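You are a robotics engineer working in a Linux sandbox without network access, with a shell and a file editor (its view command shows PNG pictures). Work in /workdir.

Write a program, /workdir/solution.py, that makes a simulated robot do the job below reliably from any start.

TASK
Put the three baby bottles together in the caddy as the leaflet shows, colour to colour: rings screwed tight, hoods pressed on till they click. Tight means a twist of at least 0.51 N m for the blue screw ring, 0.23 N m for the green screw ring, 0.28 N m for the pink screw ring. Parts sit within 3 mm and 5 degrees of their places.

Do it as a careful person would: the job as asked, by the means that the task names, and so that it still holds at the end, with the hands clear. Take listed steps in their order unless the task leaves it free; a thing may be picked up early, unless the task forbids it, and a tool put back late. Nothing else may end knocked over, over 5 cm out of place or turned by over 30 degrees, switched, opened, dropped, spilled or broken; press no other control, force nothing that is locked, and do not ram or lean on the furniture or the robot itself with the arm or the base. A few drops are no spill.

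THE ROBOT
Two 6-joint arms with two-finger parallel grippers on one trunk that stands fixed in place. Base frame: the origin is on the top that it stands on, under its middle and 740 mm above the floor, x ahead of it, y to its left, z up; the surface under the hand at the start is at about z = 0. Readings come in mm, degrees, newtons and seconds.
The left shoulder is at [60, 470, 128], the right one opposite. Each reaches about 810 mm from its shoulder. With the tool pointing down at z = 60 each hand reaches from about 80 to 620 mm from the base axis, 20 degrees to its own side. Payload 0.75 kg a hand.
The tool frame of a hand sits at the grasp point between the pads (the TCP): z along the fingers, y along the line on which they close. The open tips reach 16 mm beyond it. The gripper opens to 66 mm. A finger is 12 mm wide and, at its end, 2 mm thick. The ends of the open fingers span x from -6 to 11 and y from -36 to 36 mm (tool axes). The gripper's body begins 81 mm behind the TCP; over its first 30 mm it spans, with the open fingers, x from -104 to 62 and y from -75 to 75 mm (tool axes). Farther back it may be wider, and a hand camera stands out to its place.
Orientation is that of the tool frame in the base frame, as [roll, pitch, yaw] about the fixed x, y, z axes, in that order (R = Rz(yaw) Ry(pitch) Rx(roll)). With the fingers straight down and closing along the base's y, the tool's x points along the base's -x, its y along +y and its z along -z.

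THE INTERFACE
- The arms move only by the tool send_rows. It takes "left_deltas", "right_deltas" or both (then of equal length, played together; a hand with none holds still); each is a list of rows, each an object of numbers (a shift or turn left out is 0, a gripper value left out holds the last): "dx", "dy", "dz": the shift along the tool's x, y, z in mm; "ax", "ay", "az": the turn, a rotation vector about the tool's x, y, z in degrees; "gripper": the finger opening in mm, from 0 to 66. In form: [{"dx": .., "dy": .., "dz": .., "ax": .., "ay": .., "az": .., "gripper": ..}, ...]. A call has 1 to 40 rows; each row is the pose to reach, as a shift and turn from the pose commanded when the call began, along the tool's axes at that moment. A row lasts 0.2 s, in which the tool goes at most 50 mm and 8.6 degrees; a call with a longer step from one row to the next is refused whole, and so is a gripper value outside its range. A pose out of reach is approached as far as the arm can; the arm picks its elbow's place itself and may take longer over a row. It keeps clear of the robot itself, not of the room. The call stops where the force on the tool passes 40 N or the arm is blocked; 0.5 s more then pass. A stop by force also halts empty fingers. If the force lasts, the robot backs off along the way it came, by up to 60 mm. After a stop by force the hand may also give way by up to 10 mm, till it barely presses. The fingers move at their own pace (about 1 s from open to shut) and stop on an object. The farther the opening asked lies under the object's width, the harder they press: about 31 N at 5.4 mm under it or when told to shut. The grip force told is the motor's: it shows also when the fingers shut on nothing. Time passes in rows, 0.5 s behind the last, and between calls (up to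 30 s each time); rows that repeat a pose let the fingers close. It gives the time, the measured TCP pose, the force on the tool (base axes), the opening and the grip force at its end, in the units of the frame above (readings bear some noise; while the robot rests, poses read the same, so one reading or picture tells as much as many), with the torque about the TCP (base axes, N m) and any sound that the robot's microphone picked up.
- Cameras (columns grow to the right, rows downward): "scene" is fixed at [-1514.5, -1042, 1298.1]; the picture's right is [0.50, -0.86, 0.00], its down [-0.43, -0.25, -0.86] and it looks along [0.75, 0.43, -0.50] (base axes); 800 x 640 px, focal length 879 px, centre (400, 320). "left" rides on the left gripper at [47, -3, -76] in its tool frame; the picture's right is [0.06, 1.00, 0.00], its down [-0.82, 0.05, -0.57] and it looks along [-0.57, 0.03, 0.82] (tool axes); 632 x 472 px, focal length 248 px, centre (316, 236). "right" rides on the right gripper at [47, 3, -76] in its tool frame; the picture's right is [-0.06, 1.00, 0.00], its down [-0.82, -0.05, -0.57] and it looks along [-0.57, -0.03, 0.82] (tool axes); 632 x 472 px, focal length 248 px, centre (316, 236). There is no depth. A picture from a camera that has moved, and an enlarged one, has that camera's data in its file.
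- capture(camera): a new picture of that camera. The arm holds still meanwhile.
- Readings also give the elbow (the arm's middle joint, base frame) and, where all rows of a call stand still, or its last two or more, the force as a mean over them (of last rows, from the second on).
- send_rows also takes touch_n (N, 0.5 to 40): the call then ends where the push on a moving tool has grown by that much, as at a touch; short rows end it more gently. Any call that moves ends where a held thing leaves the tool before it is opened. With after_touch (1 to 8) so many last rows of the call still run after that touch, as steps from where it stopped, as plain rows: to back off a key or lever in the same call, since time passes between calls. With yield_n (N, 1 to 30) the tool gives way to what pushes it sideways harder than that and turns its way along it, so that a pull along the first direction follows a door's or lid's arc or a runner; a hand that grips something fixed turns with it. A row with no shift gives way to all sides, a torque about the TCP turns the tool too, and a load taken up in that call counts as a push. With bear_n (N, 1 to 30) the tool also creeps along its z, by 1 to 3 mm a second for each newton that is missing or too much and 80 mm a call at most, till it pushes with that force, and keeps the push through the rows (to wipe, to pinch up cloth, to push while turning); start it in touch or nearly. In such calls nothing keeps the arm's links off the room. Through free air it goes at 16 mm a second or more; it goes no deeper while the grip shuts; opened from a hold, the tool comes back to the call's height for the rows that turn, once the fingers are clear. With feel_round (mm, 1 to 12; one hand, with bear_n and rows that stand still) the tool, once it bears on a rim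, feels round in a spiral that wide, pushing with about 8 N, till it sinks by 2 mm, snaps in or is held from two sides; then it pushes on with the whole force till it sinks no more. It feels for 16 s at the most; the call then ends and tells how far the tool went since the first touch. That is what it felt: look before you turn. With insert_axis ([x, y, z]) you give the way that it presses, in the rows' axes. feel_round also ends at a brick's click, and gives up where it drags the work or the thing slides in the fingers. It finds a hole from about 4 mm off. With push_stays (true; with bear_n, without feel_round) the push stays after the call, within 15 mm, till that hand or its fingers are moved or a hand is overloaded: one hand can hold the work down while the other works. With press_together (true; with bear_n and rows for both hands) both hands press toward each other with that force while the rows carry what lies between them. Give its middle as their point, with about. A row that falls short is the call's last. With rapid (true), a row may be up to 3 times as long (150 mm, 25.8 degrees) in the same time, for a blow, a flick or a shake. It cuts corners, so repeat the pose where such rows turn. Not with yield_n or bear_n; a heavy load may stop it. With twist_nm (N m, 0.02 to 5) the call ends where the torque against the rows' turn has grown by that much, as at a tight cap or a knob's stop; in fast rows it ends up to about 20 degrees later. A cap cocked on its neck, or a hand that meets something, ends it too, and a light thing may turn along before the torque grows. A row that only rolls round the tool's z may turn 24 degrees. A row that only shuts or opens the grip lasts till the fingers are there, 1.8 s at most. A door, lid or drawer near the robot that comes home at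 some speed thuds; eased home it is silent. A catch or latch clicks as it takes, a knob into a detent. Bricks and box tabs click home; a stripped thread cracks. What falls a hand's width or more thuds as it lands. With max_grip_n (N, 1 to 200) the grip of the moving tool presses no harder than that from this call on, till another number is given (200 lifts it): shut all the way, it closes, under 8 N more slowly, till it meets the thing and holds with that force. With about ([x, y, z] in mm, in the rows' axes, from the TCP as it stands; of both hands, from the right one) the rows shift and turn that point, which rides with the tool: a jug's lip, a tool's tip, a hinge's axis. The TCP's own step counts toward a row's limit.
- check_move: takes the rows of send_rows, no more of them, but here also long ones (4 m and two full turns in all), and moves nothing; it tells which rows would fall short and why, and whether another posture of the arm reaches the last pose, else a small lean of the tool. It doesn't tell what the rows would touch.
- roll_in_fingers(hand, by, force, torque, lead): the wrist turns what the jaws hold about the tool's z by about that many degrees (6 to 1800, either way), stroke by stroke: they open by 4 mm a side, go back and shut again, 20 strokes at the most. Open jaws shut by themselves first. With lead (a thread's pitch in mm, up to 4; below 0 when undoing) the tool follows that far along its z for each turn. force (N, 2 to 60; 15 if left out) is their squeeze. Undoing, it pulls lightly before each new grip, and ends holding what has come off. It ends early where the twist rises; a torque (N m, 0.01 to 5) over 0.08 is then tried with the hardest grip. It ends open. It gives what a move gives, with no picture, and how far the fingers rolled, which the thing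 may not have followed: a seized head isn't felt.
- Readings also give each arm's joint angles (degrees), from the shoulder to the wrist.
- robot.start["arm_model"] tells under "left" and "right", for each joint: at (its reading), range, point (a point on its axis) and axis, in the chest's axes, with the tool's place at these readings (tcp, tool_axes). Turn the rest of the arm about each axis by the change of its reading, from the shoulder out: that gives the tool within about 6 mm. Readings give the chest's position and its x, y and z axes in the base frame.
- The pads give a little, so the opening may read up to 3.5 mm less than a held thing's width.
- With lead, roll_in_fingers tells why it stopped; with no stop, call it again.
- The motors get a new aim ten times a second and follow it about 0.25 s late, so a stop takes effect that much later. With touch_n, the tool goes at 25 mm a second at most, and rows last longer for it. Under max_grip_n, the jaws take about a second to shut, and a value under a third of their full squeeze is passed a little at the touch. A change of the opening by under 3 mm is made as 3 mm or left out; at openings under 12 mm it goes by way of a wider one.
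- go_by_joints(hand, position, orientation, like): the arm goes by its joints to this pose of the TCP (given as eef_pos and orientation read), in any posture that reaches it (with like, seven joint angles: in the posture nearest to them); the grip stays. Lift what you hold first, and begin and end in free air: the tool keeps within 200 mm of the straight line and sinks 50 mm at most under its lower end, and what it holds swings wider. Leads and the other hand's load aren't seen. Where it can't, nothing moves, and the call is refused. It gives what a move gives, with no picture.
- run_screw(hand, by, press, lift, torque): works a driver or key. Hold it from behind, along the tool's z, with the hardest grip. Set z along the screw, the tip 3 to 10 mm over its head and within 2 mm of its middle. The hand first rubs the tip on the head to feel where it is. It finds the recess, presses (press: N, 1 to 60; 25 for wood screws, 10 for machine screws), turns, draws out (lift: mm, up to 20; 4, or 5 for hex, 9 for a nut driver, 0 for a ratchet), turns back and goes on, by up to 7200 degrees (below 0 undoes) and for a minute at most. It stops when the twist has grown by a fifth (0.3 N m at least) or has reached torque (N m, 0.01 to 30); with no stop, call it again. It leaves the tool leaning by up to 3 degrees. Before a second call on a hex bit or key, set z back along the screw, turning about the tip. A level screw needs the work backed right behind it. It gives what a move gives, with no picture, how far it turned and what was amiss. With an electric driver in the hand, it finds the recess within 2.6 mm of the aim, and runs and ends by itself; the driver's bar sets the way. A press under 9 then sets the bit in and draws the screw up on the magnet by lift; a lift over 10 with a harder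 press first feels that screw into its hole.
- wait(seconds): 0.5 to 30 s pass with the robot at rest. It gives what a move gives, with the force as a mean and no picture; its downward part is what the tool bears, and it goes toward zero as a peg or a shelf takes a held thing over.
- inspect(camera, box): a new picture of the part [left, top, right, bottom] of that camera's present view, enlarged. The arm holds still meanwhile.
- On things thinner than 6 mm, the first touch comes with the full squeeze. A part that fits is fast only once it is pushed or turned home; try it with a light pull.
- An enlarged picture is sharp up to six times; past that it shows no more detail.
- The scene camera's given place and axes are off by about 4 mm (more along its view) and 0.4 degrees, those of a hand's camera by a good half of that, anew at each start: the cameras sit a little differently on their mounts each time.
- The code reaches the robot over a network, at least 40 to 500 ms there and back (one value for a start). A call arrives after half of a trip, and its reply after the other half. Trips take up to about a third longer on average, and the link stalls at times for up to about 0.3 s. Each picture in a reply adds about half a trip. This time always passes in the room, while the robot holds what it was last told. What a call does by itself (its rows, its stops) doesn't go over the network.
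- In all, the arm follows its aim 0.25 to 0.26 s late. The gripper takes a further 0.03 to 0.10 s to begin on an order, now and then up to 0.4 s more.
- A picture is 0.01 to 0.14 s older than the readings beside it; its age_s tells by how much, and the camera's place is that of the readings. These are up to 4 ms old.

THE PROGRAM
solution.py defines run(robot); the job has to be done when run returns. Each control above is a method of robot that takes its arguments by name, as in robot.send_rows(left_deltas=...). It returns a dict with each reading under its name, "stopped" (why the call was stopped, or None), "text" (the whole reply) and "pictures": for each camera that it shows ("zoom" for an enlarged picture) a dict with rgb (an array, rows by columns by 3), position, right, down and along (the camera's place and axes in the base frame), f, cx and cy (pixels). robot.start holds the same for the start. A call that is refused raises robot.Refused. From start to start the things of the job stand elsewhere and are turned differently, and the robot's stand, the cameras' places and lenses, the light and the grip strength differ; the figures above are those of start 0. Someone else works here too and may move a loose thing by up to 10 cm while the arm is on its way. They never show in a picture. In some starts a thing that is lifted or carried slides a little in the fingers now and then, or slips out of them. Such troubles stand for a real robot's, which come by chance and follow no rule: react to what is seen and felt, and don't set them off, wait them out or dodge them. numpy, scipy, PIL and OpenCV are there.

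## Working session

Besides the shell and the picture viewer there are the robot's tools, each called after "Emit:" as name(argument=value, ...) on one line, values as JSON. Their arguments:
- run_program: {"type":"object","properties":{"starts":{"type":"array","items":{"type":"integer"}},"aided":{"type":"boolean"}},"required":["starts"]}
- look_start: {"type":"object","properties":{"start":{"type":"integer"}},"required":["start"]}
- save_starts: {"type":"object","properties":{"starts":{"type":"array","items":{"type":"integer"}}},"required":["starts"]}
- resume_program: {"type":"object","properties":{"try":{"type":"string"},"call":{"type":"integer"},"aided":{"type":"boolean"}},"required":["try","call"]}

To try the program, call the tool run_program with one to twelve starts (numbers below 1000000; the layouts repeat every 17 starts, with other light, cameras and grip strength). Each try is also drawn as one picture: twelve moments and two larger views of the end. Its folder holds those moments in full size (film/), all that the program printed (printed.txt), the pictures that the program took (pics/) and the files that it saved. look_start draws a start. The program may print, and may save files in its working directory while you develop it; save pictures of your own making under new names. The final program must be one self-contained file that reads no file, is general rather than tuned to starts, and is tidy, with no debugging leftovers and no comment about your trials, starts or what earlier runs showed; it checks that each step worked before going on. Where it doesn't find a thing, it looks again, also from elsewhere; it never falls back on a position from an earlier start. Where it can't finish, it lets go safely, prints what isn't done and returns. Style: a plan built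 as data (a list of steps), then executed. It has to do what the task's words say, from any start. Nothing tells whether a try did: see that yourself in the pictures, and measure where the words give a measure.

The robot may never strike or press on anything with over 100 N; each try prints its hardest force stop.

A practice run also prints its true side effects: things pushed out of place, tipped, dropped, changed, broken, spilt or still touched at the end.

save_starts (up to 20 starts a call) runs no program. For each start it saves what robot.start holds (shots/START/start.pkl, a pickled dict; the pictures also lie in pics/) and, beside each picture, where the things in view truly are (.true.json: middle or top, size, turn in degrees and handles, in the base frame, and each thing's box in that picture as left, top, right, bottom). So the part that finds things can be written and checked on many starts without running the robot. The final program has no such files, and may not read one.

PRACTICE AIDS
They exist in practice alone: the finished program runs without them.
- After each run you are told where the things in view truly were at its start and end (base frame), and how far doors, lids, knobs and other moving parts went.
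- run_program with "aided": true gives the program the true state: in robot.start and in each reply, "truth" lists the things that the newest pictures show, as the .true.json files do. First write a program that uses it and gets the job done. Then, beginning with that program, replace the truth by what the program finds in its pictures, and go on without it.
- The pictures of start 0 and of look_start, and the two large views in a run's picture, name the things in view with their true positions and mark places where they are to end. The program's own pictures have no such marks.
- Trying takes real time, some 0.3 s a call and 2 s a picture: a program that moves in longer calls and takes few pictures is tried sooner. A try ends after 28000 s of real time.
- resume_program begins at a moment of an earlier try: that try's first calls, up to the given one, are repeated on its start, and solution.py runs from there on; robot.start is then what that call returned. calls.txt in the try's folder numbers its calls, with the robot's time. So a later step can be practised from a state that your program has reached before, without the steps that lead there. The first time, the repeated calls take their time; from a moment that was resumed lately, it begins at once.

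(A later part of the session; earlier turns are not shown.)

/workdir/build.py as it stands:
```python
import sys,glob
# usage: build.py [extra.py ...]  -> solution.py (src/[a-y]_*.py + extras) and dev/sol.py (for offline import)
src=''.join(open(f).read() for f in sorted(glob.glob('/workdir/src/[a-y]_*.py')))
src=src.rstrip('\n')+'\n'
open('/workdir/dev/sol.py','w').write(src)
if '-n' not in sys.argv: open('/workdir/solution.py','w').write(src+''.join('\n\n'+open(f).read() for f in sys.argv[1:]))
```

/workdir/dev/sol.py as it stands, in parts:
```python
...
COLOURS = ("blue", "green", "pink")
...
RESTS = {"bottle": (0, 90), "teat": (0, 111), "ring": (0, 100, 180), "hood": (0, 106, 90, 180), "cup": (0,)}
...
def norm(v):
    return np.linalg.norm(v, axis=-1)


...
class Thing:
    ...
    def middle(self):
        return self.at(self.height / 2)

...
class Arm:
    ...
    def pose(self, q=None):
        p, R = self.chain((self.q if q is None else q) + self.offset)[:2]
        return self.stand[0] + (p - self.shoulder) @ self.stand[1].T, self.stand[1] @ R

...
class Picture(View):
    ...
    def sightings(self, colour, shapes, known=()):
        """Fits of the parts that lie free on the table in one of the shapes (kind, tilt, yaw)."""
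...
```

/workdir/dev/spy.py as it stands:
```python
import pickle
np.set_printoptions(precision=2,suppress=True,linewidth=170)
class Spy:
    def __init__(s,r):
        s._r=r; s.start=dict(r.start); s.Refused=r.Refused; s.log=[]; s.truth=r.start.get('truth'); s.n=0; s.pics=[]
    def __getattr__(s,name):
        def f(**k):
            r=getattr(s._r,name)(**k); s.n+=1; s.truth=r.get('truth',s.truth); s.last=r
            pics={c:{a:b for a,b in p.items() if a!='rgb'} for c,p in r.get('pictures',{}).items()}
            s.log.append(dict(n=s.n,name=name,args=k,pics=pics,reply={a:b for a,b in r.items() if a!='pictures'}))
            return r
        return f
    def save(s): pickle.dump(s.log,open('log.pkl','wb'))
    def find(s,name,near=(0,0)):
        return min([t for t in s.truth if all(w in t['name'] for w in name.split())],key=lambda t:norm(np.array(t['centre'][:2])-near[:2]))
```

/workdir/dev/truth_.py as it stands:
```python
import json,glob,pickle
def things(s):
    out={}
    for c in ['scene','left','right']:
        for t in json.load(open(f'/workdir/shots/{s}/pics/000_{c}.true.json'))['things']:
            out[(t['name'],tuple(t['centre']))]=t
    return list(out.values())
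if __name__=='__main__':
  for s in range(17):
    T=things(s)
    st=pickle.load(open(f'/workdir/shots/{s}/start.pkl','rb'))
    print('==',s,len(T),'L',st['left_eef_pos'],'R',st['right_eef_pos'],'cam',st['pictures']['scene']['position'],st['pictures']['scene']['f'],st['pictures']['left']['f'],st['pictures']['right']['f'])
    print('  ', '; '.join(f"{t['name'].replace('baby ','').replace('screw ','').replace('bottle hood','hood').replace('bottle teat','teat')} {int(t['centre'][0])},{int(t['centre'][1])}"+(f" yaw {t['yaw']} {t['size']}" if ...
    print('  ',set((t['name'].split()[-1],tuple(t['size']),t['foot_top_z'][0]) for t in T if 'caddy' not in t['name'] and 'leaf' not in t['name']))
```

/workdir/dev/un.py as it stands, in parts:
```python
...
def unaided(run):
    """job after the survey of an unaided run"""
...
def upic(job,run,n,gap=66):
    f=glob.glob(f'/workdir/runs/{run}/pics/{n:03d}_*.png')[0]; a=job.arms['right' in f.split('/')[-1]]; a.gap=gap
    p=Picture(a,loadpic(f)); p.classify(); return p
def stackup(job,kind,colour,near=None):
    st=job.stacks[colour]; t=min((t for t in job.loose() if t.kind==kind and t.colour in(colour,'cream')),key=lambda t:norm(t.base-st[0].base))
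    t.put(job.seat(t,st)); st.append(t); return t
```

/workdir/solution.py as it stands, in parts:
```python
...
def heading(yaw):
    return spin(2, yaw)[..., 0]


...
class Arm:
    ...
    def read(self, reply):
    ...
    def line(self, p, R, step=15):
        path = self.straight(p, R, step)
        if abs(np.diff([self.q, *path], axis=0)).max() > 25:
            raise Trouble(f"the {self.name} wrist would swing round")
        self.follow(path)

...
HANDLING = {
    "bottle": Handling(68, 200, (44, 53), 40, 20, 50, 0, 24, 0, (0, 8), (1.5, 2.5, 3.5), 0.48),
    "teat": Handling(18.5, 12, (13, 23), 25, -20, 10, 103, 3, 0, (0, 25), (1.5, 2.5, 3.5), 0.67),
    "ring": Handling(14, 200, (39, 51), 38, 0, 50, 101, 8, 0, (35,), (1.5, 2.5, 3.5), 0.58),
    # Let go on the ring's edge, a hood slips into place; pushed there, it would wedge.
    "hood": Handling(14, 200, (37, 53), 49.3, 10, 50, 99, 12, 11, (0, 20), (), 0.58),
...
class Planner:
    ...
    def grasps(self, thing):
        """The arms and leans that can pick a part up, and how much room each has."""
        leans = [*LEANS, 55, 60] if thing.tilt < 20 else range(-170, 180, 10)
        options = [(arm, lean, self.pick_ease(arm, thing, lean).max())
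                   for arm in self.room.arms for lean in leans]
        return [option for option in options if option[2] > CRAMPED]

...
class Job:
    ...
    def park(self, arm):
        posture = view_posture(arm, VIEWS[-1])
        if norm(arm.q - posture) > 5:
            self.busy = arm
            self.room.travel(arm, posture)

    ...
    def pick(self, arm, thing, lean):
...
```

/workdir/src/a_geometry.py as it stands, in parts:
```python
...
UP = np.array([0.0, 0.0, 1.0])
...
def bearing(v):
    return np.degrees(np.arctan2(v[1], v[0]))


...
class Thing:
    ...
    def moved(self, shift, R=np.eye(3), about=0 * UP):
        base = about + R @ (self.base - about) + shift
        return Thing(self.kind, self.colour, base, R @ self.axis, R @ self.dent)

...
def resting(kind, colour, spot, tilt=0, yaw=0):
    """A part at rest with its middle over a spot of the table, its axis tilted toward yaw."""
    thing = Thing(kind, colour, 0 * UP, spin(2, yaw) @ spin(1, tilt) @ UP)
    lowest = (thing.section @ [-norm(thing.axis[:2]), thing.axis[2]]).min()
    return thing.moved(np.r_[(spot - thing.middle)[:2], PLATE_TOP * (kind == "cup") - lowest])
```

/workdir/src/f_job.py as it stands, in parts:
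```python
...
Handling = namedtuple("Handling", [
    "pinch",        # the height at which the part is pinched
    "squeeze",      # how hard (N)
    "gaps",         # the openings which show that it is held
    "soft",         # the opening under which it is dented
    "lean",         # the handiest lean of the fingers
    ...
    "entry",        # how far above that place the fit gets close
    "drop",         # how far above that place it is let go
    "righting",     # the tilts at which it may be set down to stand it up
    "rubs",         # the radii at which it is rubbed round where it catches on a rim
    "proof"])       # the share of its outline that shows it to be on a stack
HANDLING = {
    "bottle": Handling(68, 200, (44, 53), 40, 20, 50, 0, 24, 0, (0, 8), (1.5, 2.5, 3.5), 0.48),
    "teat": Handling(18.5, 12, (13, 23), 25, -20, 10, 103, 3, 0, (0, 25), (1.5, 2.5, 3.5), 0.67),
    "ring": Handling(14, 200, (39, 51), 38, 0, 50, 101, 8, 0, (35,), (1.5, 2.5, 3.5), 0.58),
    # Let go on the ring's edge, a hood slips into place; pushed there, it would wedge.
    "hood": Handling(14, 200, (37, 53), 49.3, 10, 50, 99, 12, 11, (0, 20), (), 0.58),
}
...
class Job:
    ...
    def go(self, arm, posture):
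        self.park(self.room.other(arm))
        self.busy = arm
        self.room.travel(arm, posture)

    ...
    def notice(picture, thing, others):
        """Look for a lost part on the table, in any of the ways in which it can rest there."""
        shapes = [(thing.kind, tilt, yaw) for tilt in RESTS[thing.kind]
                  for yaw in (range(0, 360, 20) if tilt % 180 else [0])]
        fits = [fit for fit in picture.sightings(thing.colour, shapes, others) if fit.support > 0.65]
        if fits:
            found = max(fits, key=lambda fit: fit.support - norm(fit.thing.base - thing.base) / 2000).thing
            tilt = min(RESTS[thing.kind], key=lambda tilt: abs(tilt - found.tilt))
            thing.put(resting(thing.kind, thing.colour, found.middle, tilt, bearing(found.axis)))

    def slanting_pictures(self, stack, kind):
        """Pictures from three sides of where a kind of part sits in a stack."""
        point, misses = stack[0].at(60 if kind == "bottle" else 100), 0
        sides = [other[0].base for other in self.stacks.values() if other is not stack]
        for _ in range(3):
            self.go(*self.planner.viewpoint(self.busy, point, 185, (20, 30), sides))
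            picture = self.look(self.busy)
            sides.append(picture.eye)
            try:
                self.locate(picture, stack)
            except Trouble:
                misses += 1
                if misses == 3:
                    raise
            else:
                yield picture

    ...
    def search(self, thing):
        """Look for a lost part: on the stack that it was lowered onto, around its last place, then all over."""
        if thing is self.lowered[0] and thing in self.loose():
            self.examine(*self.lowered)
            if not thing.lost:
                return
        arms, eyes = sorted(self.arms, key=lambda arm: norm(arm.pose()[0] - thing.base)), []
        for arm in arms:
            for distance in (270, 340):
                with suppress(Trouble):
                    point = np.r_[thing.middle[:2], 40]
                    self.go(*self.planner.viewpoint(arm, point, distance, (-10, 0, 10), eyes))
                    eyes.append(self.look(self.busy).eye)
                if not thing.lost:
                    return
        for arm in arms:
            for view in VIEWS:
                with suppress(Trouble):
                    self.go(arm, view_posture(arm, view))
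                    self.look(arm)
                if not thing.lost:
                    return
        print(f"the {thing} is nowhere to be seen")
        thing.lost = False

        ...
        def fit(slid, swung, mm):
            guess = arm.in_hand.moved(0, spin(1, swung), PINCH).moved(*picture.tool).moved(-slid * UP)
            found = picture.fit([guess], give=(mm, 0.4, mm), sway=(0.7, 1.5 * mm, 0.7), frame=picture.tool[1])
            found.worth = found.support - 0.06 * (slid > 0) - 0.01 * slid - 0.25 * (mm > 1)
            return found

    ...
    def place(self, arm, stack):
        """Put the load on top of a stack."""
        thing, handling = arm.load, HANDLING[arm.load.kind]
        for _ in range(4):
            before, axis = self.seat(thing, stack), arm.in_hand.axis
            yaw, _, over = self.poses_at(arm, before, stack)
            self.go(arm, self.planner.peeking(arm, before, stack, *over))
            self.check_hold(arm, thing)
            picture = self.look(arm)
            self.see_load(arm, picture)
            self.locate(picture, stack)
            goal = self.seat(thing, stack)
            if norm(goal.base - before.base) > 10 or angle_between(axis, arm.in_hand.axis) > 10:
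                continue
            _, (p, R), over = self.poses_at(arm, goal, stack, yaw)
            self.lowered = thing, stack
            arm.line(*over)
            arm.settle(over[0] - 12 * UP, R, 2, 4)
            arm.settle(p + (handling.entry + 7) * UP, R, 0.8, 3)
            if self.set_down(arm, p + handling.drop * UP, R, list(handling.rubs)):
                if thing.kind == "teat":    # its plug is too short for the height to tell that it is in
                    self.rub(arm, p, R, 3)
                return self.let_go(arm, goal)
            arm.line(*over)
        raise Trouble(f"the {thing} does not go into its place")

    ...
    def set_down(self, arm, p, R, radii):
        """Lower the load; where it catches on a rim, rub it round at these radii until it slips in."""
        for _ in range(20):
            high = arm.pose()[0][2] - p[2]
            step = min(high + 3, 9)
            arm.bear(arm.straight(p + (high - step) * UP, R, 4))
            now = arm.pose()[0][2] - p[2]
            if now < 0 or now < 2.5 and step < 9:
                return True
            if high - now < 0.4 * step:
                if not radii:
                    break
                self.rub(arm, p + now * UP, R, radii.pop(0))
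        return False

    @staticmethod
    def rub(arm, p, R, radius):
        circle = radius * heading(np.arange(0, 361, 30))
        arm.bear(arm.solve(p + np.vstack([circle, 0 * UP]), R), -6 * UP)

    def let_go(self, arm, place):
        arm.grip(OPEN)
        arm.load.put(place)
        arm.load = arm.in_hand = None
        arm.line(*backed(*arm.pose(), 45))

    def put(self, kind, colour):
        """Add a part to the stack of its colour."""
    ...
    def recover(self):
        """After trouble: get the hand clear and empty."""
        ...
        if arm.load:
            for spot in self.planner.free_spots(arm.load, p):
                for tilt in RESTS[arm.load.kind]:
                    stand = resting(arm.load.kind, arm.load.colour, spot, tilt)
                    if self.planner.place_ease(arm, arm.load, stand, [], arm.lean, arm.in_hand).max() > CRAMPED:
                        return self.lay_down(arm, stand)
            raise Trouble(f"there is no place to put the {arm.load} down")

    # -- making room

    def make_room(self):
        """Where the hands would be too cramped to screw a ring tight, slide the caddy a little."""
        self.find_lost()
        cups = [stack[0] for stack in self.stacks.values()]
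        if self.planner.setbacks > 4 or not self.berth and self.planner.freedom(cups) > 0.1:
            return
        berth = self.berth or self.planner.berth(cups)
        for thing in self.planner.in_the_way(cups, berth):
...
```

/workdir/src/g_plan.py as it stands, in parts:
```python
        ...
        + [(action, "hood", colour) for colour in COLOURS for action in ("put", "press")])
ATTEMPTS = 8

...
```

```bash
cd /workdir; sed -n 110,258p src/d_vision.py
```

```text
            "wood": ramp(cool, 0.3, 0.2) * ramp(abs(rosy), 0.2, 0.12) * ramp(light, -0.9, -0.6),
            "light": light,
        }
        self.shades = {     # these rise by one or more from outside a part of that colour to inside
            "pink": 6 * np.clip(rosy, 0.04, 0.7) * lit,
            "green": 6 * np.clip(-rosy, 0.02, 0.7) * lit,
            "blue": (3 * np.clip(cool, 0, 0.9) + self.maps["blue"]) * lit,
            "cream": 5 * np.minimum(cool, 0.4) + 2.5 * light - 10 * np.maximum(abs(rosy + 0.04) - 0.08, 0),
        }

    def steps(self, things, owner, pixels, normals, span):
        """How well the picture at each place looks like the edge of its thing, from -1 to 1."""
        out = np.zeros(pixels.shape[:-1])
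        inner, outer = (pixels + side * span * normals[:, None] for side in (-1, 1))
        for index in set(owner):
            mine, thing = owner == index, things[index]
            tint = self.shades[thing.colour]
            out[mine] = np.clip(self.sample(tint, inner[mine]) - self.sample(tint, outer[mine]), -1, 1)
            if thing.kind == "teat" and thing.middle[2] > 45:   # its background may be paler or darker
                edge = ramp(self.contrast(pixels[mine], normals[mine], span), 0.3, 1.3)
                out[mine] = self.sample(self.maps["cream"], inner[mine]) * (edge + 0.3) - 0.3
        return out

    def contrast(self, pixels, normals, span):
        inner, outer = (self.sample(self.tone, pixels + side * span * normals[:, None]) for side in (-1, 1))
        return norm(inner - outer)

    def fit(self, things, others=(), give=(10, 10, 1), sway=(0.2, 0.2, 0), frame=np.eye(3)):
        """Shift and turn things as one body until their outline lies on the picture's edges.

        give and sway are the likely shifts along and turns about the frame's axes."""
        pivot = things[0].middle
        basis = np.zeros((6, 6))
        basis[:3, :3], basis[3:, 3:] = frame * give, frame * sway
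        x, swell = np.zeros(6), 0.0

        def slopes(points):
            moves = basis[:3].T[:, None] + np.cross(np.radians(basis[3:].T[:, None]), points - pivot)
            return np.moveaxis(self.project(points + 0.01 * moves) - self.project(points), 0, -1) / 0.01

        for stage, reach in enumerate((2.5, 0.7, 4, 3, 2, 2, 2)):
            moved = [t.moved(basis[:3] @ x, turn(basis[3:] @ x), pivot) for t in things]
            points, pixels, normals, owner, whole = self.contour(moved, others)
            if len(points) < 12:
                return Fit(self, moved, 0.0, 0.0)
            J = slopes(points)
            if stage < 2:       # slide the whole outline over the picture
                to_x = np.linalg.pinv(J.mean(0))
                wide = np.clip(reach * np.linalg.norm(J.mean(0), 2), 3, 70)
                pitch = max(wide / 22, 1)
                shifts = np.mgrid[-wide:wide + 0.1:pitch, -wide:wide + 0.1:pitch].reshape(2, -1).T
                at = pixels[:, None] + shifts
                score = (np.maximum(self.steps(moved, owner, at, normals, 1 + pitch / 2), -0.3)
                         + 0.4 * ramp(self.contrast(at, normals, 0.5 + pitch / 2), 0.3, 1.5))
                clear = 1 - self.sample(self.hidden, at)
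                score = np.sum(score * clear, 0) / (0.7 * clear.sum(0) + 0.3 * len(points))
                x = x + to_x @ shifts[np.argmax(score - 0.012 * norm(x + shifts @ to_x.T) ** 2)]
                continue
            along = np.arange(-reach - 0.5, reach + 0.6, 0.5)
            at = pixels[:, None] + along[:, None] * normals[:, None]
            step, edge = self.steps(moved, owner, at, normals, 2), self.contrast(at, normals, 0.75)
            best = np.argmax((edge * (0.25 + ramp(step, 0, 0.5)))[:, 1:-1], 1) + 1
            before, peak, after = (edge[np.arange(len(best)), best + k] for k in (-1, 0, 1))
            bend = np.maximum(2 * peak - before - after, 1e-3)
            miss = along[best] + np.clip(0.25 * (after - before) / bend, -0.5, 0.5)
            step = step[np.arange(len(best)), best]
            clear = self.sample(self.hidden, at).max(1) < 0.5
            found = clear * (peak > 0.35) * (peak >= np.maximum(before, after)) * (0.3 + 0.7 * ramp(step, 0.1, 0.4))
            A = np.c_[np.sum(J * normals[..., None], 1), np.full(len(J), 0.4)]
            now, change = np.r_[x, swell], np.r_[np.zeros(6), swell]
            for _ in range(4):
                weight = found / (1 + ((miss - A @ change) / (0.3 * reach)) ** 2) * 100 / whole
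                change = np.linalg.solve(A.T * weight @ A + np.eye(7), A.T * weight @ miss - np.r_[x, 0])
            x, swell = x + change[:6], change[6]
        agree = found * (abs(miss - A @ change) < 0.9 + 0.4 * self.focal / norm(points - self.eye))
        moved = [t.moved(basis[:3] @ x, turn(basis[3:] @ x), pivot) for t in things]
        return Fit(self, moved, agree.sum() / max(clear.sum(), 1), clear.sum() / whole)

    def blobs(self, colour, known):
        """The pixels of each patch of this colour on the table, apart from the known things."""
        tint = self.maps[colour]
        if colour == "cream":       # a teat is only a little paler than the wood around it
            tint = self.shades[colour]
            small = np.clip(20 * tint[::2, ::2] + 128, 0, 255).astype(np.uint8)
            usual = cv2.resize(cv2.medianBlur(small, 41), tint.shape[::-1]).astype(np.float32)
            tint = tint - (usual - 128) / 20 - 0.2
        mask = ((tint > 0.5) & (self.hidden == 0)).astype(np.uint8)
        for thing in known:
            if thing.colour == colour and (thing.middle - self.eye) @ self.axes[:, 2] > 60:
                hull = cv2.convexHull(self.project(thing.outline(self.eye)[0]).astype(np.int32))
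                cv2.polylines(cv2.fillConvexPoly(mask, hull, 0), [hull], True, 0, 5)
        count, labels, stats, centres = cv2.connectedComponentsWithStats(
            cv2.morphologyEx(mask, cv2.MORPH_CLOSE, np.ones((3, 3))))
        for label in np.flatnonzero(stats[1:, cv2.CC_STAT_AREA] >= 25) + 1:
            spot = self.ground(centres[label], 20)
            if on_table(spot) and norm(spot - self.eye) < 750:
                yield labels == label, centres[label] + 0.5

    def overlap(self, thing, patch):
        """Slide a thing over the table onto a patch; give it and how much the two overlap."""
        rows, columns = np.nonzero(patch)
        own = np.c_[columns, rows] + 0.5
        for _ in range(2):
            corners = self.project(thing.middle + np.hypot(thing.radius, thing.height / 2) * CUBE)
            both = np.clip(np.vstack([corners, own]), 0, 2 * self.centre - 1)
            (left, top), (right, bottom) = both.min(0), both.max(0)
            pixels = np.mgrid[left:right:32j, top:bottom:32j].reshape(2, -1).T
            at = tuple(pixels.astype(int).T[::-1])
            model, real = thing.hides(self.eye, self.rays(pixels)) & (self.hidden[at] == 0), patch[at]
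            if not model.any():
                return thing, 0.0
            ends = self.ground(np.array([pixels[model].mean(0), own.mean(0)]), thing.middle[2])
            thing = thing.moved(ends[1] - ends[0])
        return thing, (model & real).sum() / (model | real).sum()

    def sightings(self, colour, shapes, known=()):
        """Fits of the parts that lie free on the table in one of the shapes (kind, tilt, yaw)."""
        for patch, centre in self.blobs(colour, known):
            guesses = []
            for kind, tilt, yaw in shapes:
                height = resting(kind, colour, UP, tilt).middle[2]
                guesses.append(self.overlap(resting(kind, colour, self.ground(centre, height), tilt, yaw), patch))
            guesses.sort(key=lambda guess: -guess[1])
            fits = []
            for thing, overlap in guesses[:5]:
                if overlap > max(0.75 * guesses[0][1], 0.2 if colour == "cream" else 0.5):
                    fit = self.fit([thing], known, give=(5, 5, 4), sway=(0.2, 0.2, 12))
                    fit.worth = fit.seen * (fit.support - 0.4) * (0.8 if colour == "cream" else overlap)
                    if fit.seen > 0.55 and fit.support > 0.55 and self.plausible(fit.thing):
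                        fits.append(fit)
            if fits:
                yield max(fits, key=lambda fit: fit.worth)

    def plausible(self, thing):
        """Whether it has wood around it, unlike a drawing, and a teat no colour in it."""
        _, pixels, normals, _, _ = self.contour([thing])
        if thing.kind == "teat" and any(
                self.sample(self.maps[c], pixels - 2 * normals).mean() > 0.15 for c in COLOURS):
            return False
        return thing.kind == "cup" or self.sample(self.maps["wood"], pixels + 6 * normals).mean() > 0.4


class Fit:
    """Things as a picture shows them: the share of their outline in view, and of that confirmed."""

    def __init__(self, picture, things, support, seen):
        self.picture, self.things, self.thing = picture, things, things[0]
        self.support, self.seen = support, seen
        self.good = support > 0.45 and seen > 0.2
```

```bash
cd /workdir; python3 build.py -n >/dev/null; cat > /tmp/t51.py <<'E'
import sys; sys.path.insert(0,'/workdir/dev')
from un import *
run='068_start265'
job=unaided(run)
for t in job.room.things: print(t,t.middle.round(),round(t.tilt))
for c in COLOURS: stackup(job,'bottle',c)
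ns=sorted(int(f.split('/')[-1][:3]) for f in glob.glob(f'/workdir/runs/{run}/pics/*.png'))
print(ns)
shapes=[('teat',tilt,yaw) for tilt in RESTS['teat'] for yaw in (range(0,360,20) if tilt%180 else [0])]
for n in ns:
    if 160<n<290:
        p=upic(job,run,n)
        print(n,[(f.thing.middle.round().tolist(),round(f.thing.tilt),round(f.support,2),round(f.seen,2),round(float(norm(f.thing.middle-p.eye)))) for f in p.sightings('cream',shapes,[t for t in job.room.things if t.kind!='teat']) if f.support>.6])
E
time python3 /tmp/t51.py
```

```text
Traceback (most recent call last):
  File "/tmp/t51.py", line 4, in <module>
    job=unaided(run)
  File "/workdir/dev/un.py", line 6, in unaided
    n=int(run.split('start')[1]); job=Job(FR(n)); fn=f'/tmp/un_{run}.pkl'
                                          ~~^^^
  File "/workdir/dev/off.py", line 5, in __init__
    def __init__(s,n): s.start=pickle.load(open(f'/workdir/shots/{n}/start.pkl','rb'))
                                           ~~~~^^^^^^^^^^^^^^^^^^^^^^^^^^^^^^^^^^^^^^
FileNotFoundError: [Errno 2] No such file or directory: '/workdir/shots/265/start.pkl'

real	0m0.570s
user	0m0.620s
sys	0m0.079s
```

Emit:
save_starts(starts=[265])

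```text
shots/265: start.pkl, pics/000_scene.true.json, pics/000_right.true.json, pics/000_left.true.json
```

```bash
cd /workdir; time python3 /tmp/t51.py
```

```text
blue cup [355. -85.  22.] 0
green cup [271. -92.  22.] 0
pink cup [187. -98.  22.] 0
blue bottle [ 279. -213.   53.] 0
blue ring [317. 352.   8.] 0
blue hood [376.  38.  25.] 0
green bottle [ 270. -362.   53.] 0
green ring [112. 233.   8.] 0
green hood [ 498. -264.   25.] 0
pink bottle [ 350. -365.   53.] 0
pink ring [140. 347.   8.] 0
pink hood [  58. -132.   25.] 0
teat [302.  35.  20.] 0
teat [343. 278.  20.] 0
teat [215. 255.  20.] 0
[0, 0, 0, 8, 12, 15, 20, 24, 28, 33, 37, 40, 44, 48, 53, 57, 61, 66, 70, 74, 78, 87, 104, 109, 112, 122, 135, 138, 141, 153, 166, 169, 172, 184, 189, 193, 202, 213, 216, 219, 230, 246, 253, 257, 260, 263, 268, 272, 275, 278, 282, 286, 289, 300, 312, 315, 318, 327, 345, 363, 382, 385, 391, 394, 401, 503]
166 [([213.0, 255.0, 20.0], 0, np.float64(0.9), np.float64(0.66), 535)]
169 [([302.0, 36.0, 21.0], 0, np.float64(1.0), np.float64(1.0), 148)]
172 [([302.0, 36.0, 21.0], 0, np.float64(0.99), np.float64(1.0), 121)]
184 [([340.0, 288.0, 9.0], 111, np.float64(0.82), np.float64(0.56), 456), ([197.0, 257.0, 4.0], 111, np.float64(0.62), np.float64(1.0), 471), ([99.0, 587.0, 18.0], 111, np.float64(0.72), np.float64(1.0), 774)]
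189 [([345.0, 279.0, 20.0], 0, np.float64(1.0), np.float64(1.0), 153)]
193 [([345.0, 279.0, 20.0], 0, np.float64(1.0), np.float64(1.0), 125)]
202 []
213 []
216 [([217.0, 256.0, 20.0], 0, np.float64(1.0), np.float64(1.0), 153), ([307.0, 29.0, 17.0], 0, np.float64(0.89), np.float64(1.0), 286)]
219 [([216.0, 256.0, 20.0], 0, np.float64(1.0), np.float64(1.0), 125)]
230 []
246 []
253 []
257 []
260 []
263 [([19.0, 674.0, 9.0], 111, np.float64(0.71), np.float64(1.0), 422)]
268 []
272 []
275 []
278 []
282 [([304.0, 33.0, 19.0], 0, np.float64(0.98), np.float64(1.0), 419), ([334.0, -260.0, 11.0], 111, np.float64(0.87), np.float64(0.58), 622)]
286 [([304.0, 32.0, 21.0], 0, np.float64(1.0), np.float64(1.0), 152)]
289 [([304.0, 32.0, 21.0], 0, np.float64(1.0), np.float64(1.0), 124)]
real	0m48.717s
user	0m50.898s
sys	0m0.411s
```

```bash
cd /workdir; grep -H "notice .*teat True" runs/0[3-6]*/printed.txt | cut -c6-170 | head -60; cat dev/off.py | head -60
```

```text
032_start14/printed.txt:  [140] notice teat True [251.5  20.7  19.5] axis [0. 0. 1.] | [247.0, 26.0, 20.0] yaw -46.0 tilt 0
033_start14/printed.txt:  [140] notice teat True [251.2  21.   19.5] axis [0. 0. 1.] | [247.0, 26.0, 20.0] yaw -46.0 tilt 0
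033_start14/printed.txt:  [216] notice teat True [235.2 289.6  10.9] axis [-0.1  -0.93 -0.36] | [243.0, 444.0, 201.0] yaw -146.0 tilt 20
043_start103/printed.txt:  [177] notice teat True [ 400.4 -201.9  136.8] axis [-0.26  0.46  0.85] | [398.0, -201.0, 134.0] yaw 159.0 tilt 32
043_start113/printed.txt:  [208] notice teat True [324.  -50.1 134.5] axis [-0.15 -0.08  0.99] | [324.0, -52.0, 134.0] yaw 177.0 tilt 8
046_start119/printed.txt:  [228] notice teat True [160.6 -21.4 129.2] axis [-0.49 -0.26  0.83] | [167.0, -22.0, 129.0] yaw 105.0 tilt 37
050_start136/printed.txt:  [184] notice teat True [179.7 147.3 136.2] axis [-0.56 -0.07  0.83] | [184.0, 147.0, 135.0] yaw -176.0 tilt 35
050_start137/printed.txt:  [203] notice teat True [ 418.5 -130.   127.3] axis [ 0.14 -0.6   0.78] | [413.0, -128.0, 127.0] yaw -171.0 tilt 45
050_start148/printed.txt:  [150] notice teat True [139.1  70.   19.5] axis [0. 0. 1.] | [141.0, 73.0, 20.0] yaw -16.0 tilt 0
051_start145/printed.txt:  [223] notice teat True [ 318.  -128.5  138.6] axis [0.04 0.14 0.99] | [329.0, -134.0, 127.0] yaw -150.0 tilt 45
051_start145/printed.txt:  [262] notice teat True [ 316.6 -138.5  127.5] axis [ 0.01 -0.87  0.5 ] | [324.0, -139.0, 129.0] yaw 170.0 tilt 76
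051_start147/printed.txt:  [187] notice teat True [ 336.7 -133.2  139.3] axis [0.3  0.17 0.94] | [334.0, -149.0, 129.0] yaw -9.0 tilt 73
053_start147/printed.txt:  [219] notice teat True [ 360.6 -269.9   19.5] axis [0. 0. 1.] | [360.0, -271.0, 20.0] yaw 31.0 tilt 0
055_start150/printed.txt:  [180] notice teat True [254.7 -27.7  19.5] axis [0. 0. 1.] | [252.0, -25.0, 20.0] yaw -71.0 tilt 0
055_start151/printed.txt:  [205] notice teat True [460.1 -69.4  19.5] axis [0. 0. 1.] | [461.0, -69.0, 20.0] yaw -24.0 tilt 0
055_start152/printed.txt:  [178] notice teat True [ 229.3 -172.8   19.5] axis [0. 0. 1.] | [235.0, -171.0, 20.0] yaw -97.0 tilt 0
055_start162/printed.txt:  [207] notice teat True [263.8  52.1  19.5] axis [0. 0. 1.] | [270.0, 52.0, 20.0] yaw 48.0 tilt 0
063_start127/printed.txt:  [203] notice teat True [233.1 420.3  19.5] axis [0. 0. 1.] | [228.0, 429.0, 20.0] yaw -6.0 tilt 1
063_start127/printed.txt:  [209] notice teat True [239.9 466.7  19.5] axis [0. 0. 1.] | [235.0, 469.0, 20.0] yaw -4.0 tilt 0
from sol import *
import pickle,truth_
np.set_printoptions(precision=1,suppress=True,linewidth=170)
class FR:
    def __init__(s,n): s.start=pickle.load(open(f'/workdir/shots/{n}/start.pkl','rb'))
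def true_things(T):
    out=[];leaf=None
    for t in T:
        w=t['name'].split(); k=w[-1]; p=np.array([*t['centre'][:2],0.])
        if k in SECTIONS: out.append(Thing(k,w[0] if k!='teat' else 'cream',p))
        if k=='caddy': out+=[Thing('cup',c,p+heading(t['yaw'])*84*i+10*UP) for c,i in zip(COLOURS,(-1,0,1))]
        if k=='leaflet': n=heading(t['yaw']+90); leaf=(p-96.5*n,n)
    return out,leaf
def world(n):
    r=FR(n); arms=[Arm(r,'left'),Arm(r,'right')]; room=Room(arms)
    T=truth_.things(n%17); room.things,room.leaflet=true_things(T)
    room.floor=0
    return room
import json,glob
def loadpic(f):
    d=json.load(open(f[:-4]+'.json')); d['rgb']=cv2.imread(f)[...,::-1].copy(); return d
def run_pics(run):
    return [(f.split('_')[-1][:-4],f) for f in sorted(glob.glob(f'/workdir/runs/{run}/pics/*.png')) if 'scene' not in f and '/000_' not in f and 'zoom' not in f]
def run_truth(run):
    out={}
    for l in pickle.load(open(f'/workdir/runs/{run}/log.pkl','rb'))[:56]:
        for t in l['reply'].get('truth',[]): out.setdefault((t['name'],tuple(t['centre'][:2])),t)
    return list(out.values())
SURV=['025_start4','025_start12']+[f'026_start{n}' for n in (32,33,25,23,18,28)]
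def sheet(ims,cols,w,name='v'):
    ims=[cv2.resize(i,(w,w*i.shape[0]//i.shape[1]),interpolation=cv2.INTER_AREA if w<i.shape[1] else cv2.INTER_CUBIC) for i in ims]; h=max(i.shape[0] for i in ims)
    out=np.zeros((h*-(-len(ims)//cols),w*cols,3),np.uint8)
    for k,i in enumerate(ims): out[k//cols*h:k//cols*h+i.shape[0],k%cols*w:k%cols*w+w]=i
    cv2.imwrite(f'/workdir/pics/{name}.png',out[...,::-1])
def survey_pics(run):
    n=int(run.split('start')[1]); r=FR(n); arms={h:Arm(r,h) for h in('left','right')}
    P=[Picture(arms[h],loadpic(f)) for h,f in run_pics(run)[:16]]
    for a in arms.values():
        learn_colours(a,[p for p in P if p.arm is a])
    for p in P: p.classify()
    return arms,P
def show_maps(p):
    m=dict(p.maps,hidden=p.hidden,cream=0*p.hidden); C=dict(pink=(255,60,160),blue=(40,100,255),green=(40,220,40),cream=(200,200,0),wood=(60,35,10),hidden=(0,60,60))
    return np.clip(sum(m[k][...,None]*np.array(c) for k,c in C.items()),0,255).astype(np.uint8)
def draw(p,things,im=None,scale=1,col=(255,255,0)):
    im=cv2.resize((p.tone**2).astype(np.uint8),None,fx=scale,fy=scale,interpolation=cv2.INTER_CUBIC) if im is None else im
    for t in things:
        if (t.middle-p.eye)@p.axes[:,2]<30: continue
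        for u in p.project(t.outline(p.eye)[0])*scale:
            if 0<=u[0]<im.shape[1] and 0<=u[1]<im.shape[0]: im[int(u[1]),int(u[0])]=col
    return im
def calibrated(run):
    n=int(run.split('start')[1]); r=FR(n); arms={h:Arm(r,h) for h in('left','right')}
    cal,things,leaf=pickle.load(open(f'/tmp/cal_{run}.pkl','rb'))
    for h,a in arms.items(): a.offset,a.stand,a.mount,a.wood,a.vividness=cal[h]
    P=[Picture(arms[h],loadpic(f)) for h,f in run_pics(run)[:16]]
    for p in P: p.classify()
    room=Room(list(arms.values())); room.things=[t.copy() for t in things]; room.leaflet=leaf; room.floor=0
    return room,P
```

```bash
cd /workdir; cp -r src keep/src067; cat > /tmp/e1.py <<'E'
import sys; sys.path.insert(0,'dev'); from ed import *
f='f_job.py'
sub(f,'''    "drop",         # how far above that place it is let go
''','''    "drop",         # how far above that place it is let go
    "leeway",       # how far above that place it may seem to stick, and still be let go
''')
sub(f,'''    "bottle": Handling(68, 200, (44, 53), 40, 20, 50, 0, 24, 0, (0, 8), (1.5, 2.5, 3.5), 0.48),
    "teat": Handling(18.5, 12, (13, 23), 25, -20, 10, 103, 3, 0, (0, 25), (1.5, 2.5, 3.5), 0.67),
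    "ring": Handling(14, 200, (39, 51), 38, 0, 50, 101, 8, 0, (35,), (1.5, 2.5, 3.5), 0.58),
''','''    "bottle": Handling(68, 200, (44, 53), 40, 20, 50, 0, 24, 0, 10, (0, 8), (1.5, 2.5, 3.5), 0.48),
    "teat": Handling(18.5, 12, (13, 23), 25, -20, 10, 103, 3, 0, 4, (0, 25), (1.5, 2.5, 3.5), 0.67),
    # A ring within its leeway may have taken the thread; lifted, it would bring the bottle along.
    "ring": Handling(14, 200, (39, 51), 38, 0, 50, 101, 8, 0, 8, (35,), (1.5, 2.5, 3.5), 0.58),
''')
sub(f,'99, 12, 11, (0, 20), (), 0.58)','99, 12, 11, 17, (0, 20), (), 0.58)')
sub(f,'''            if self.set_down(arm, p + handling.drop * UP, R, list(handling.rubs)):
''','''            self.set_down(arm, p + handling.drop * UP, R, list(handling.rubs))
            if arm.pose()[0][2] - p[2] < handling.leeway:
''')
sub(f,'''            if now < 0 or now < 2.5 and step < 9:
                return True
            if high - now < 0.4 * step:
                if not radii:
                    break
                self.rub(arm, p + now * UP, R, radii.pop(0))
        return False
''','''            stuck = high - now < 0.4 * step
            if now < 0 or now < 2.5 and step < 9 or stuck and not radii:
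                break
            if stuck:
                self.rub(arm, p + now * UP, R, radii.pop(0))
''')
sub(f,'''            found = max(fits, key=lambda fit: fit.support - norm(fit.thing.base - thing.base) / 2000).thing
            tilt = min(RESTS[thing.kind], key=lambda tilt: abs(tilt - found.tilt))
            thing.put(resting(thing.kind, thing.colour, found.middle, tilt, bearing(found.axis)))
''','''            best = max(fits, key=lambda fit: fit.support - norm(fit.thing.base - thing.base) / 2000)
            tilt = min(RESTS[thing.kind], key=lambda tilt: abs(tilt - best.thing.tilt))
            thing.put(resting(thing.kind, thing.colour, best.thing.middle, tilt, bearing(best.thing.axis)))
            thing.lost = thing.kind == "teat" and best.support < 0.8    # glare on the wood can look like one
''')
sub(f,'''        print(f"the {thing} is nowhere to be seen")''','''        print(f"the {thing} is nowhere clearly to be seen")''')
sub(f,'''    # -- making room
''','''    def unload(self):
        """As a last resort: lower the load where it is until it bears on something, and let go."""
        arm, thing = self.busy, self.busy.load
        if thing:
            p, R = arm.pose()
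            with suppress(Trouble):
                self.set_down(arm, p * [1, 1, 0], R, [])
            self.let_go(arm, arm.in_hand.moved(*arm.pose()))
            thing.lost = True

    # -- making room
''')
sub(f,'for _ in range(20):\n            high','for _ in range(40):\n            high')
g='g_plan.py'
sub(g,'ATTEMPTS = 8','ATTEMPTS = 12')
sub(g,'''        for _ in range(3):
            with suppress(*troubles):
                job.recover()
''','''        for remedy in (job.recover, job.recover, job.unload):
            with suppress(*troubles):
                remedy()
''')
E
python3 /tmp/e1.py; diff -r keep/src067 src | head -120; grep -n "def put" -A6 src/a_geometry.py; grep -n "setbacks" src/*.py
```

```text
diff -r keep/src067/f_job.py src/f_job.py
21a22
>     "leeway",       # how far above that place it may seem to stick, and still be let go
26,28c27,30
<     "bottle": Handling(68, 200, (44, 53), 40, 20, 50, 0, 24, 0, (0, 8), (1.5, 2.5, 3.5), 0.48),
<     "teat": Handling(18.5, 12, (13, 23), 25, -20, 10, 103, 3, 0, (0, 25), (1.5, 2.5, 3.5), 0.67),
<     "ring": Handling(14, 200, (39, 51), 38, 0, 50, 101, 8, 0, (35,), (1.5, 2.5, 3.5), 0.58),
---
>     "bottle": Handling(68, 200, (44, 53), 40, 20, 50, 0, 24, 0, 10, (0, 8), (1.5, 2.5, 3.5), 0.48),
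>     "teat": Handling(18.5, 12, (13, 23), 25, -20, 10, 103, 3, 0, 4, (0, 25), (1.5, 2.5, 3.5), 0.67),
>     # A ring within its leeway may have taken the thread; lifted, it would bring the bottle along.
>     "ring": Handling(14, 200, (39, 51), 38, 0, 50, 101, 8, 0, 8, (35,), (1.5, 2.5, 3.5), 0.58),
30c32
<     "hood": Handling(14, 200, (37, 53), 49.3, 10, 50, 99, 12, 11, (0, 20), (), 0.58),
---
>     "hood": Handling(14, 200, (37, 53), 49.3, 10, 50, 99, 12, 11, 17, (0, 20), (), 0.58),
381,383c383,386
<             found = max(fits, key=lambda fit: fit.support - norm(fit.thing.base - thing.base) / 2000).thing
<             tilt = min(RESTS[thing.kind], key=lambda tilt: abs(tilt - found.tilt))
<             thing.put(resting(thing.kind, thing.colour, found.middle, tilt, bearing(found.axis)))
---
>             best = max(fits, key=lambda fit: fit.support - norm(fit.thing.base - thing.base) / 2000)
>             tilt = min(RESTS[thing.kind], key=lambda tilt: abs(tilt - best.thing.tilt))
>             thing.put(resting(thing.kind, thing.colour, best.thing.middle, tilt, bearing(best.thing.axis)))
>             thing.lost = thing.kind == "teat" and best.support < 0.8    # glare on the wood can look like one
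435c438
<         print(f"the {thing} is nowhere to be seen")
---
>         print(f"the {thing} is nowhere clearly to be seen")
544c547,548
<             if self.set_down(arm, p + handling.drop * UP, R, list(handling.rubs)):
---
>             self.set_down(arm, p + handling.drop * UP, R, list(handling.rubs))
>             if arm.pose()[0][2] - p[2] < handling.leeway:
566c570
<         for _ in range(20):
---
>         for _ in range(40):
571,575c575,578
<             if now < 0 or now < 2.5 and step < 9:
<                 return True
<             if high - now < 0.4 * step:
<                 if not radii:
<                     break
---
>             stuck = high - now < 0.4 * step
>             if now < 0 or now < 2.5 and step < 9 or stuck and not radii:
>                 break
>             if stuck:
577d579
<         return False
644a647,656
> 
>     def unload(self):
>         """As a last resort: lower the load where it is until it bears on something, and let go."""
>         arm, thing = self.busy, self.busy.load
>         if thing:
>             p, R = arm.pose()
>             with suppress(Trouble):
>                 self.set_down(arm, p * [1, 1, 0], R, [])
>             self.let_go(arm, arm.in_hand.moved(*arm.pose()))
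>             thing.lost = True
diff -r keep/src067/g_plan.py src/g_plan.py
10c10
< ATTEMPTS = 8
---
> ATTEMPTS = 12
22c22
<         for _ in range(3):
---
>         for remedy in (job.recover, job.recover, job.unload):
24c24
<                 job.recover()
---
>                 remedy()
130:    def put(self, like):
131-        self.base, self.axis, self.under, self.lost = like.base, like.axis, [], False
132-
133-    def moved(self, shift, R=np.eye(3), about=0 * UP):
134-        base = about + R @ (self.base - about) + shift
135-        return Thing(self.kind, self.colour, base, R @ self.axis, R @ self.dent)
136-
src/f_job.py:118:        self.setbacks = 0
src/f_job.py:122:        return 3 * self.setbacks * self.room.random.random(shape)
src/f_job.py:664:        if self.planner.setbacks > 4 or not self.berth and self.planner.freedom(cups) > 0.1:
src/f_job.py:718:        wanted = max(1.3 - 0.1 * self.planner.setbacks, 1) * TIGHT_NM[ring.colour] + doubt
src/f_job.py:764:        if self.planner.setbacks and not stack[-1].clicked:
src/g_plan.py:16:    for job.planner.setbacks in range(ATTEMPTS):
```

```bash
cd /workdir; python3 - <<'E'
import sys; sys.path.insert(0,'dev')
import truth_
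C={n:[t['centre'][:2] for t in truth_.things(n) if 'caddy' in t['name']][0] for n in (1,2,10,11,14,16)}
print(C)
open('/tmp/x.py','w').write(f'''
CADDIES={C!r}
_run=run
def run(robot):
    c=[t['centre'][:2] for t in robot.start['truth'] if 'caddy' in t['name']][0]
    n=min(CADDIES,key=lambda n:norm(np.array(CADDIES[n])-c)); mode={{1:'A',10:'A',2:'B',11:'B',14:'B',16:'C'}}[n]; print('MODE',n,mode)
    pa,sd,ti=Job.poses_at,Job.set_down,Job.tighten
    def poses_at(s,arm,goal,under,yaw=None):
        y,(p,R),over=pa(s,arm,goal,under,yaw)
        if goal.kind=='ring' and under:
            if mode=='A': p=p-4*UP
            if mode=='B': p=p+3.2*heading({{'blue':0,'green':120,'pink':240}}[goal.colour]+40*n)
        return y,(p,R),over
    Job.poses_at=poses_at
    if mode=='B': HANDLING['ring']=HANDLING['ring']._replace(rubs=())
    def tighten(s,kind,colour):
        ti(s,kind,colour)
        if mode=='C':
            st=s.stacks[colour]; ring=st.pop(); ring.under=list(st)
            arm,lean,_=max((g for g in s.planner.grasps(ring) if abs(g[1])<15),key=lambda g:g[2])
            s.pick(arm,ring,lean); p,R=arm.pose(); arm.line(p+30*UP,R)
            for remedy in (s.recover,s.recover,s.unload):
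                try: remedy(); print('REMEDY worked',remedy.__name__); break
                except (Trouble,ValueError) as e: print('REMEDY failed',remedy.__name__,e,arm.pose()[0])
            s.park(arm); raise RuntimeError('end of test')
    Job.tighten=tighten
    _run(robot)
''')
E
python3 build.py dev/spy.py dev/h1.py /tmp/x.py; python3 -c "import ast;ast.parse(open('solution.py').read())"
```

```text
{1: [410.0, -120.0], 2: [329.0, -37.0], 10: [272.0, -91.0], 11: [323.0, -52.0], 14: [332.0, -25.0], 16: [307.0, -118.0]}
```

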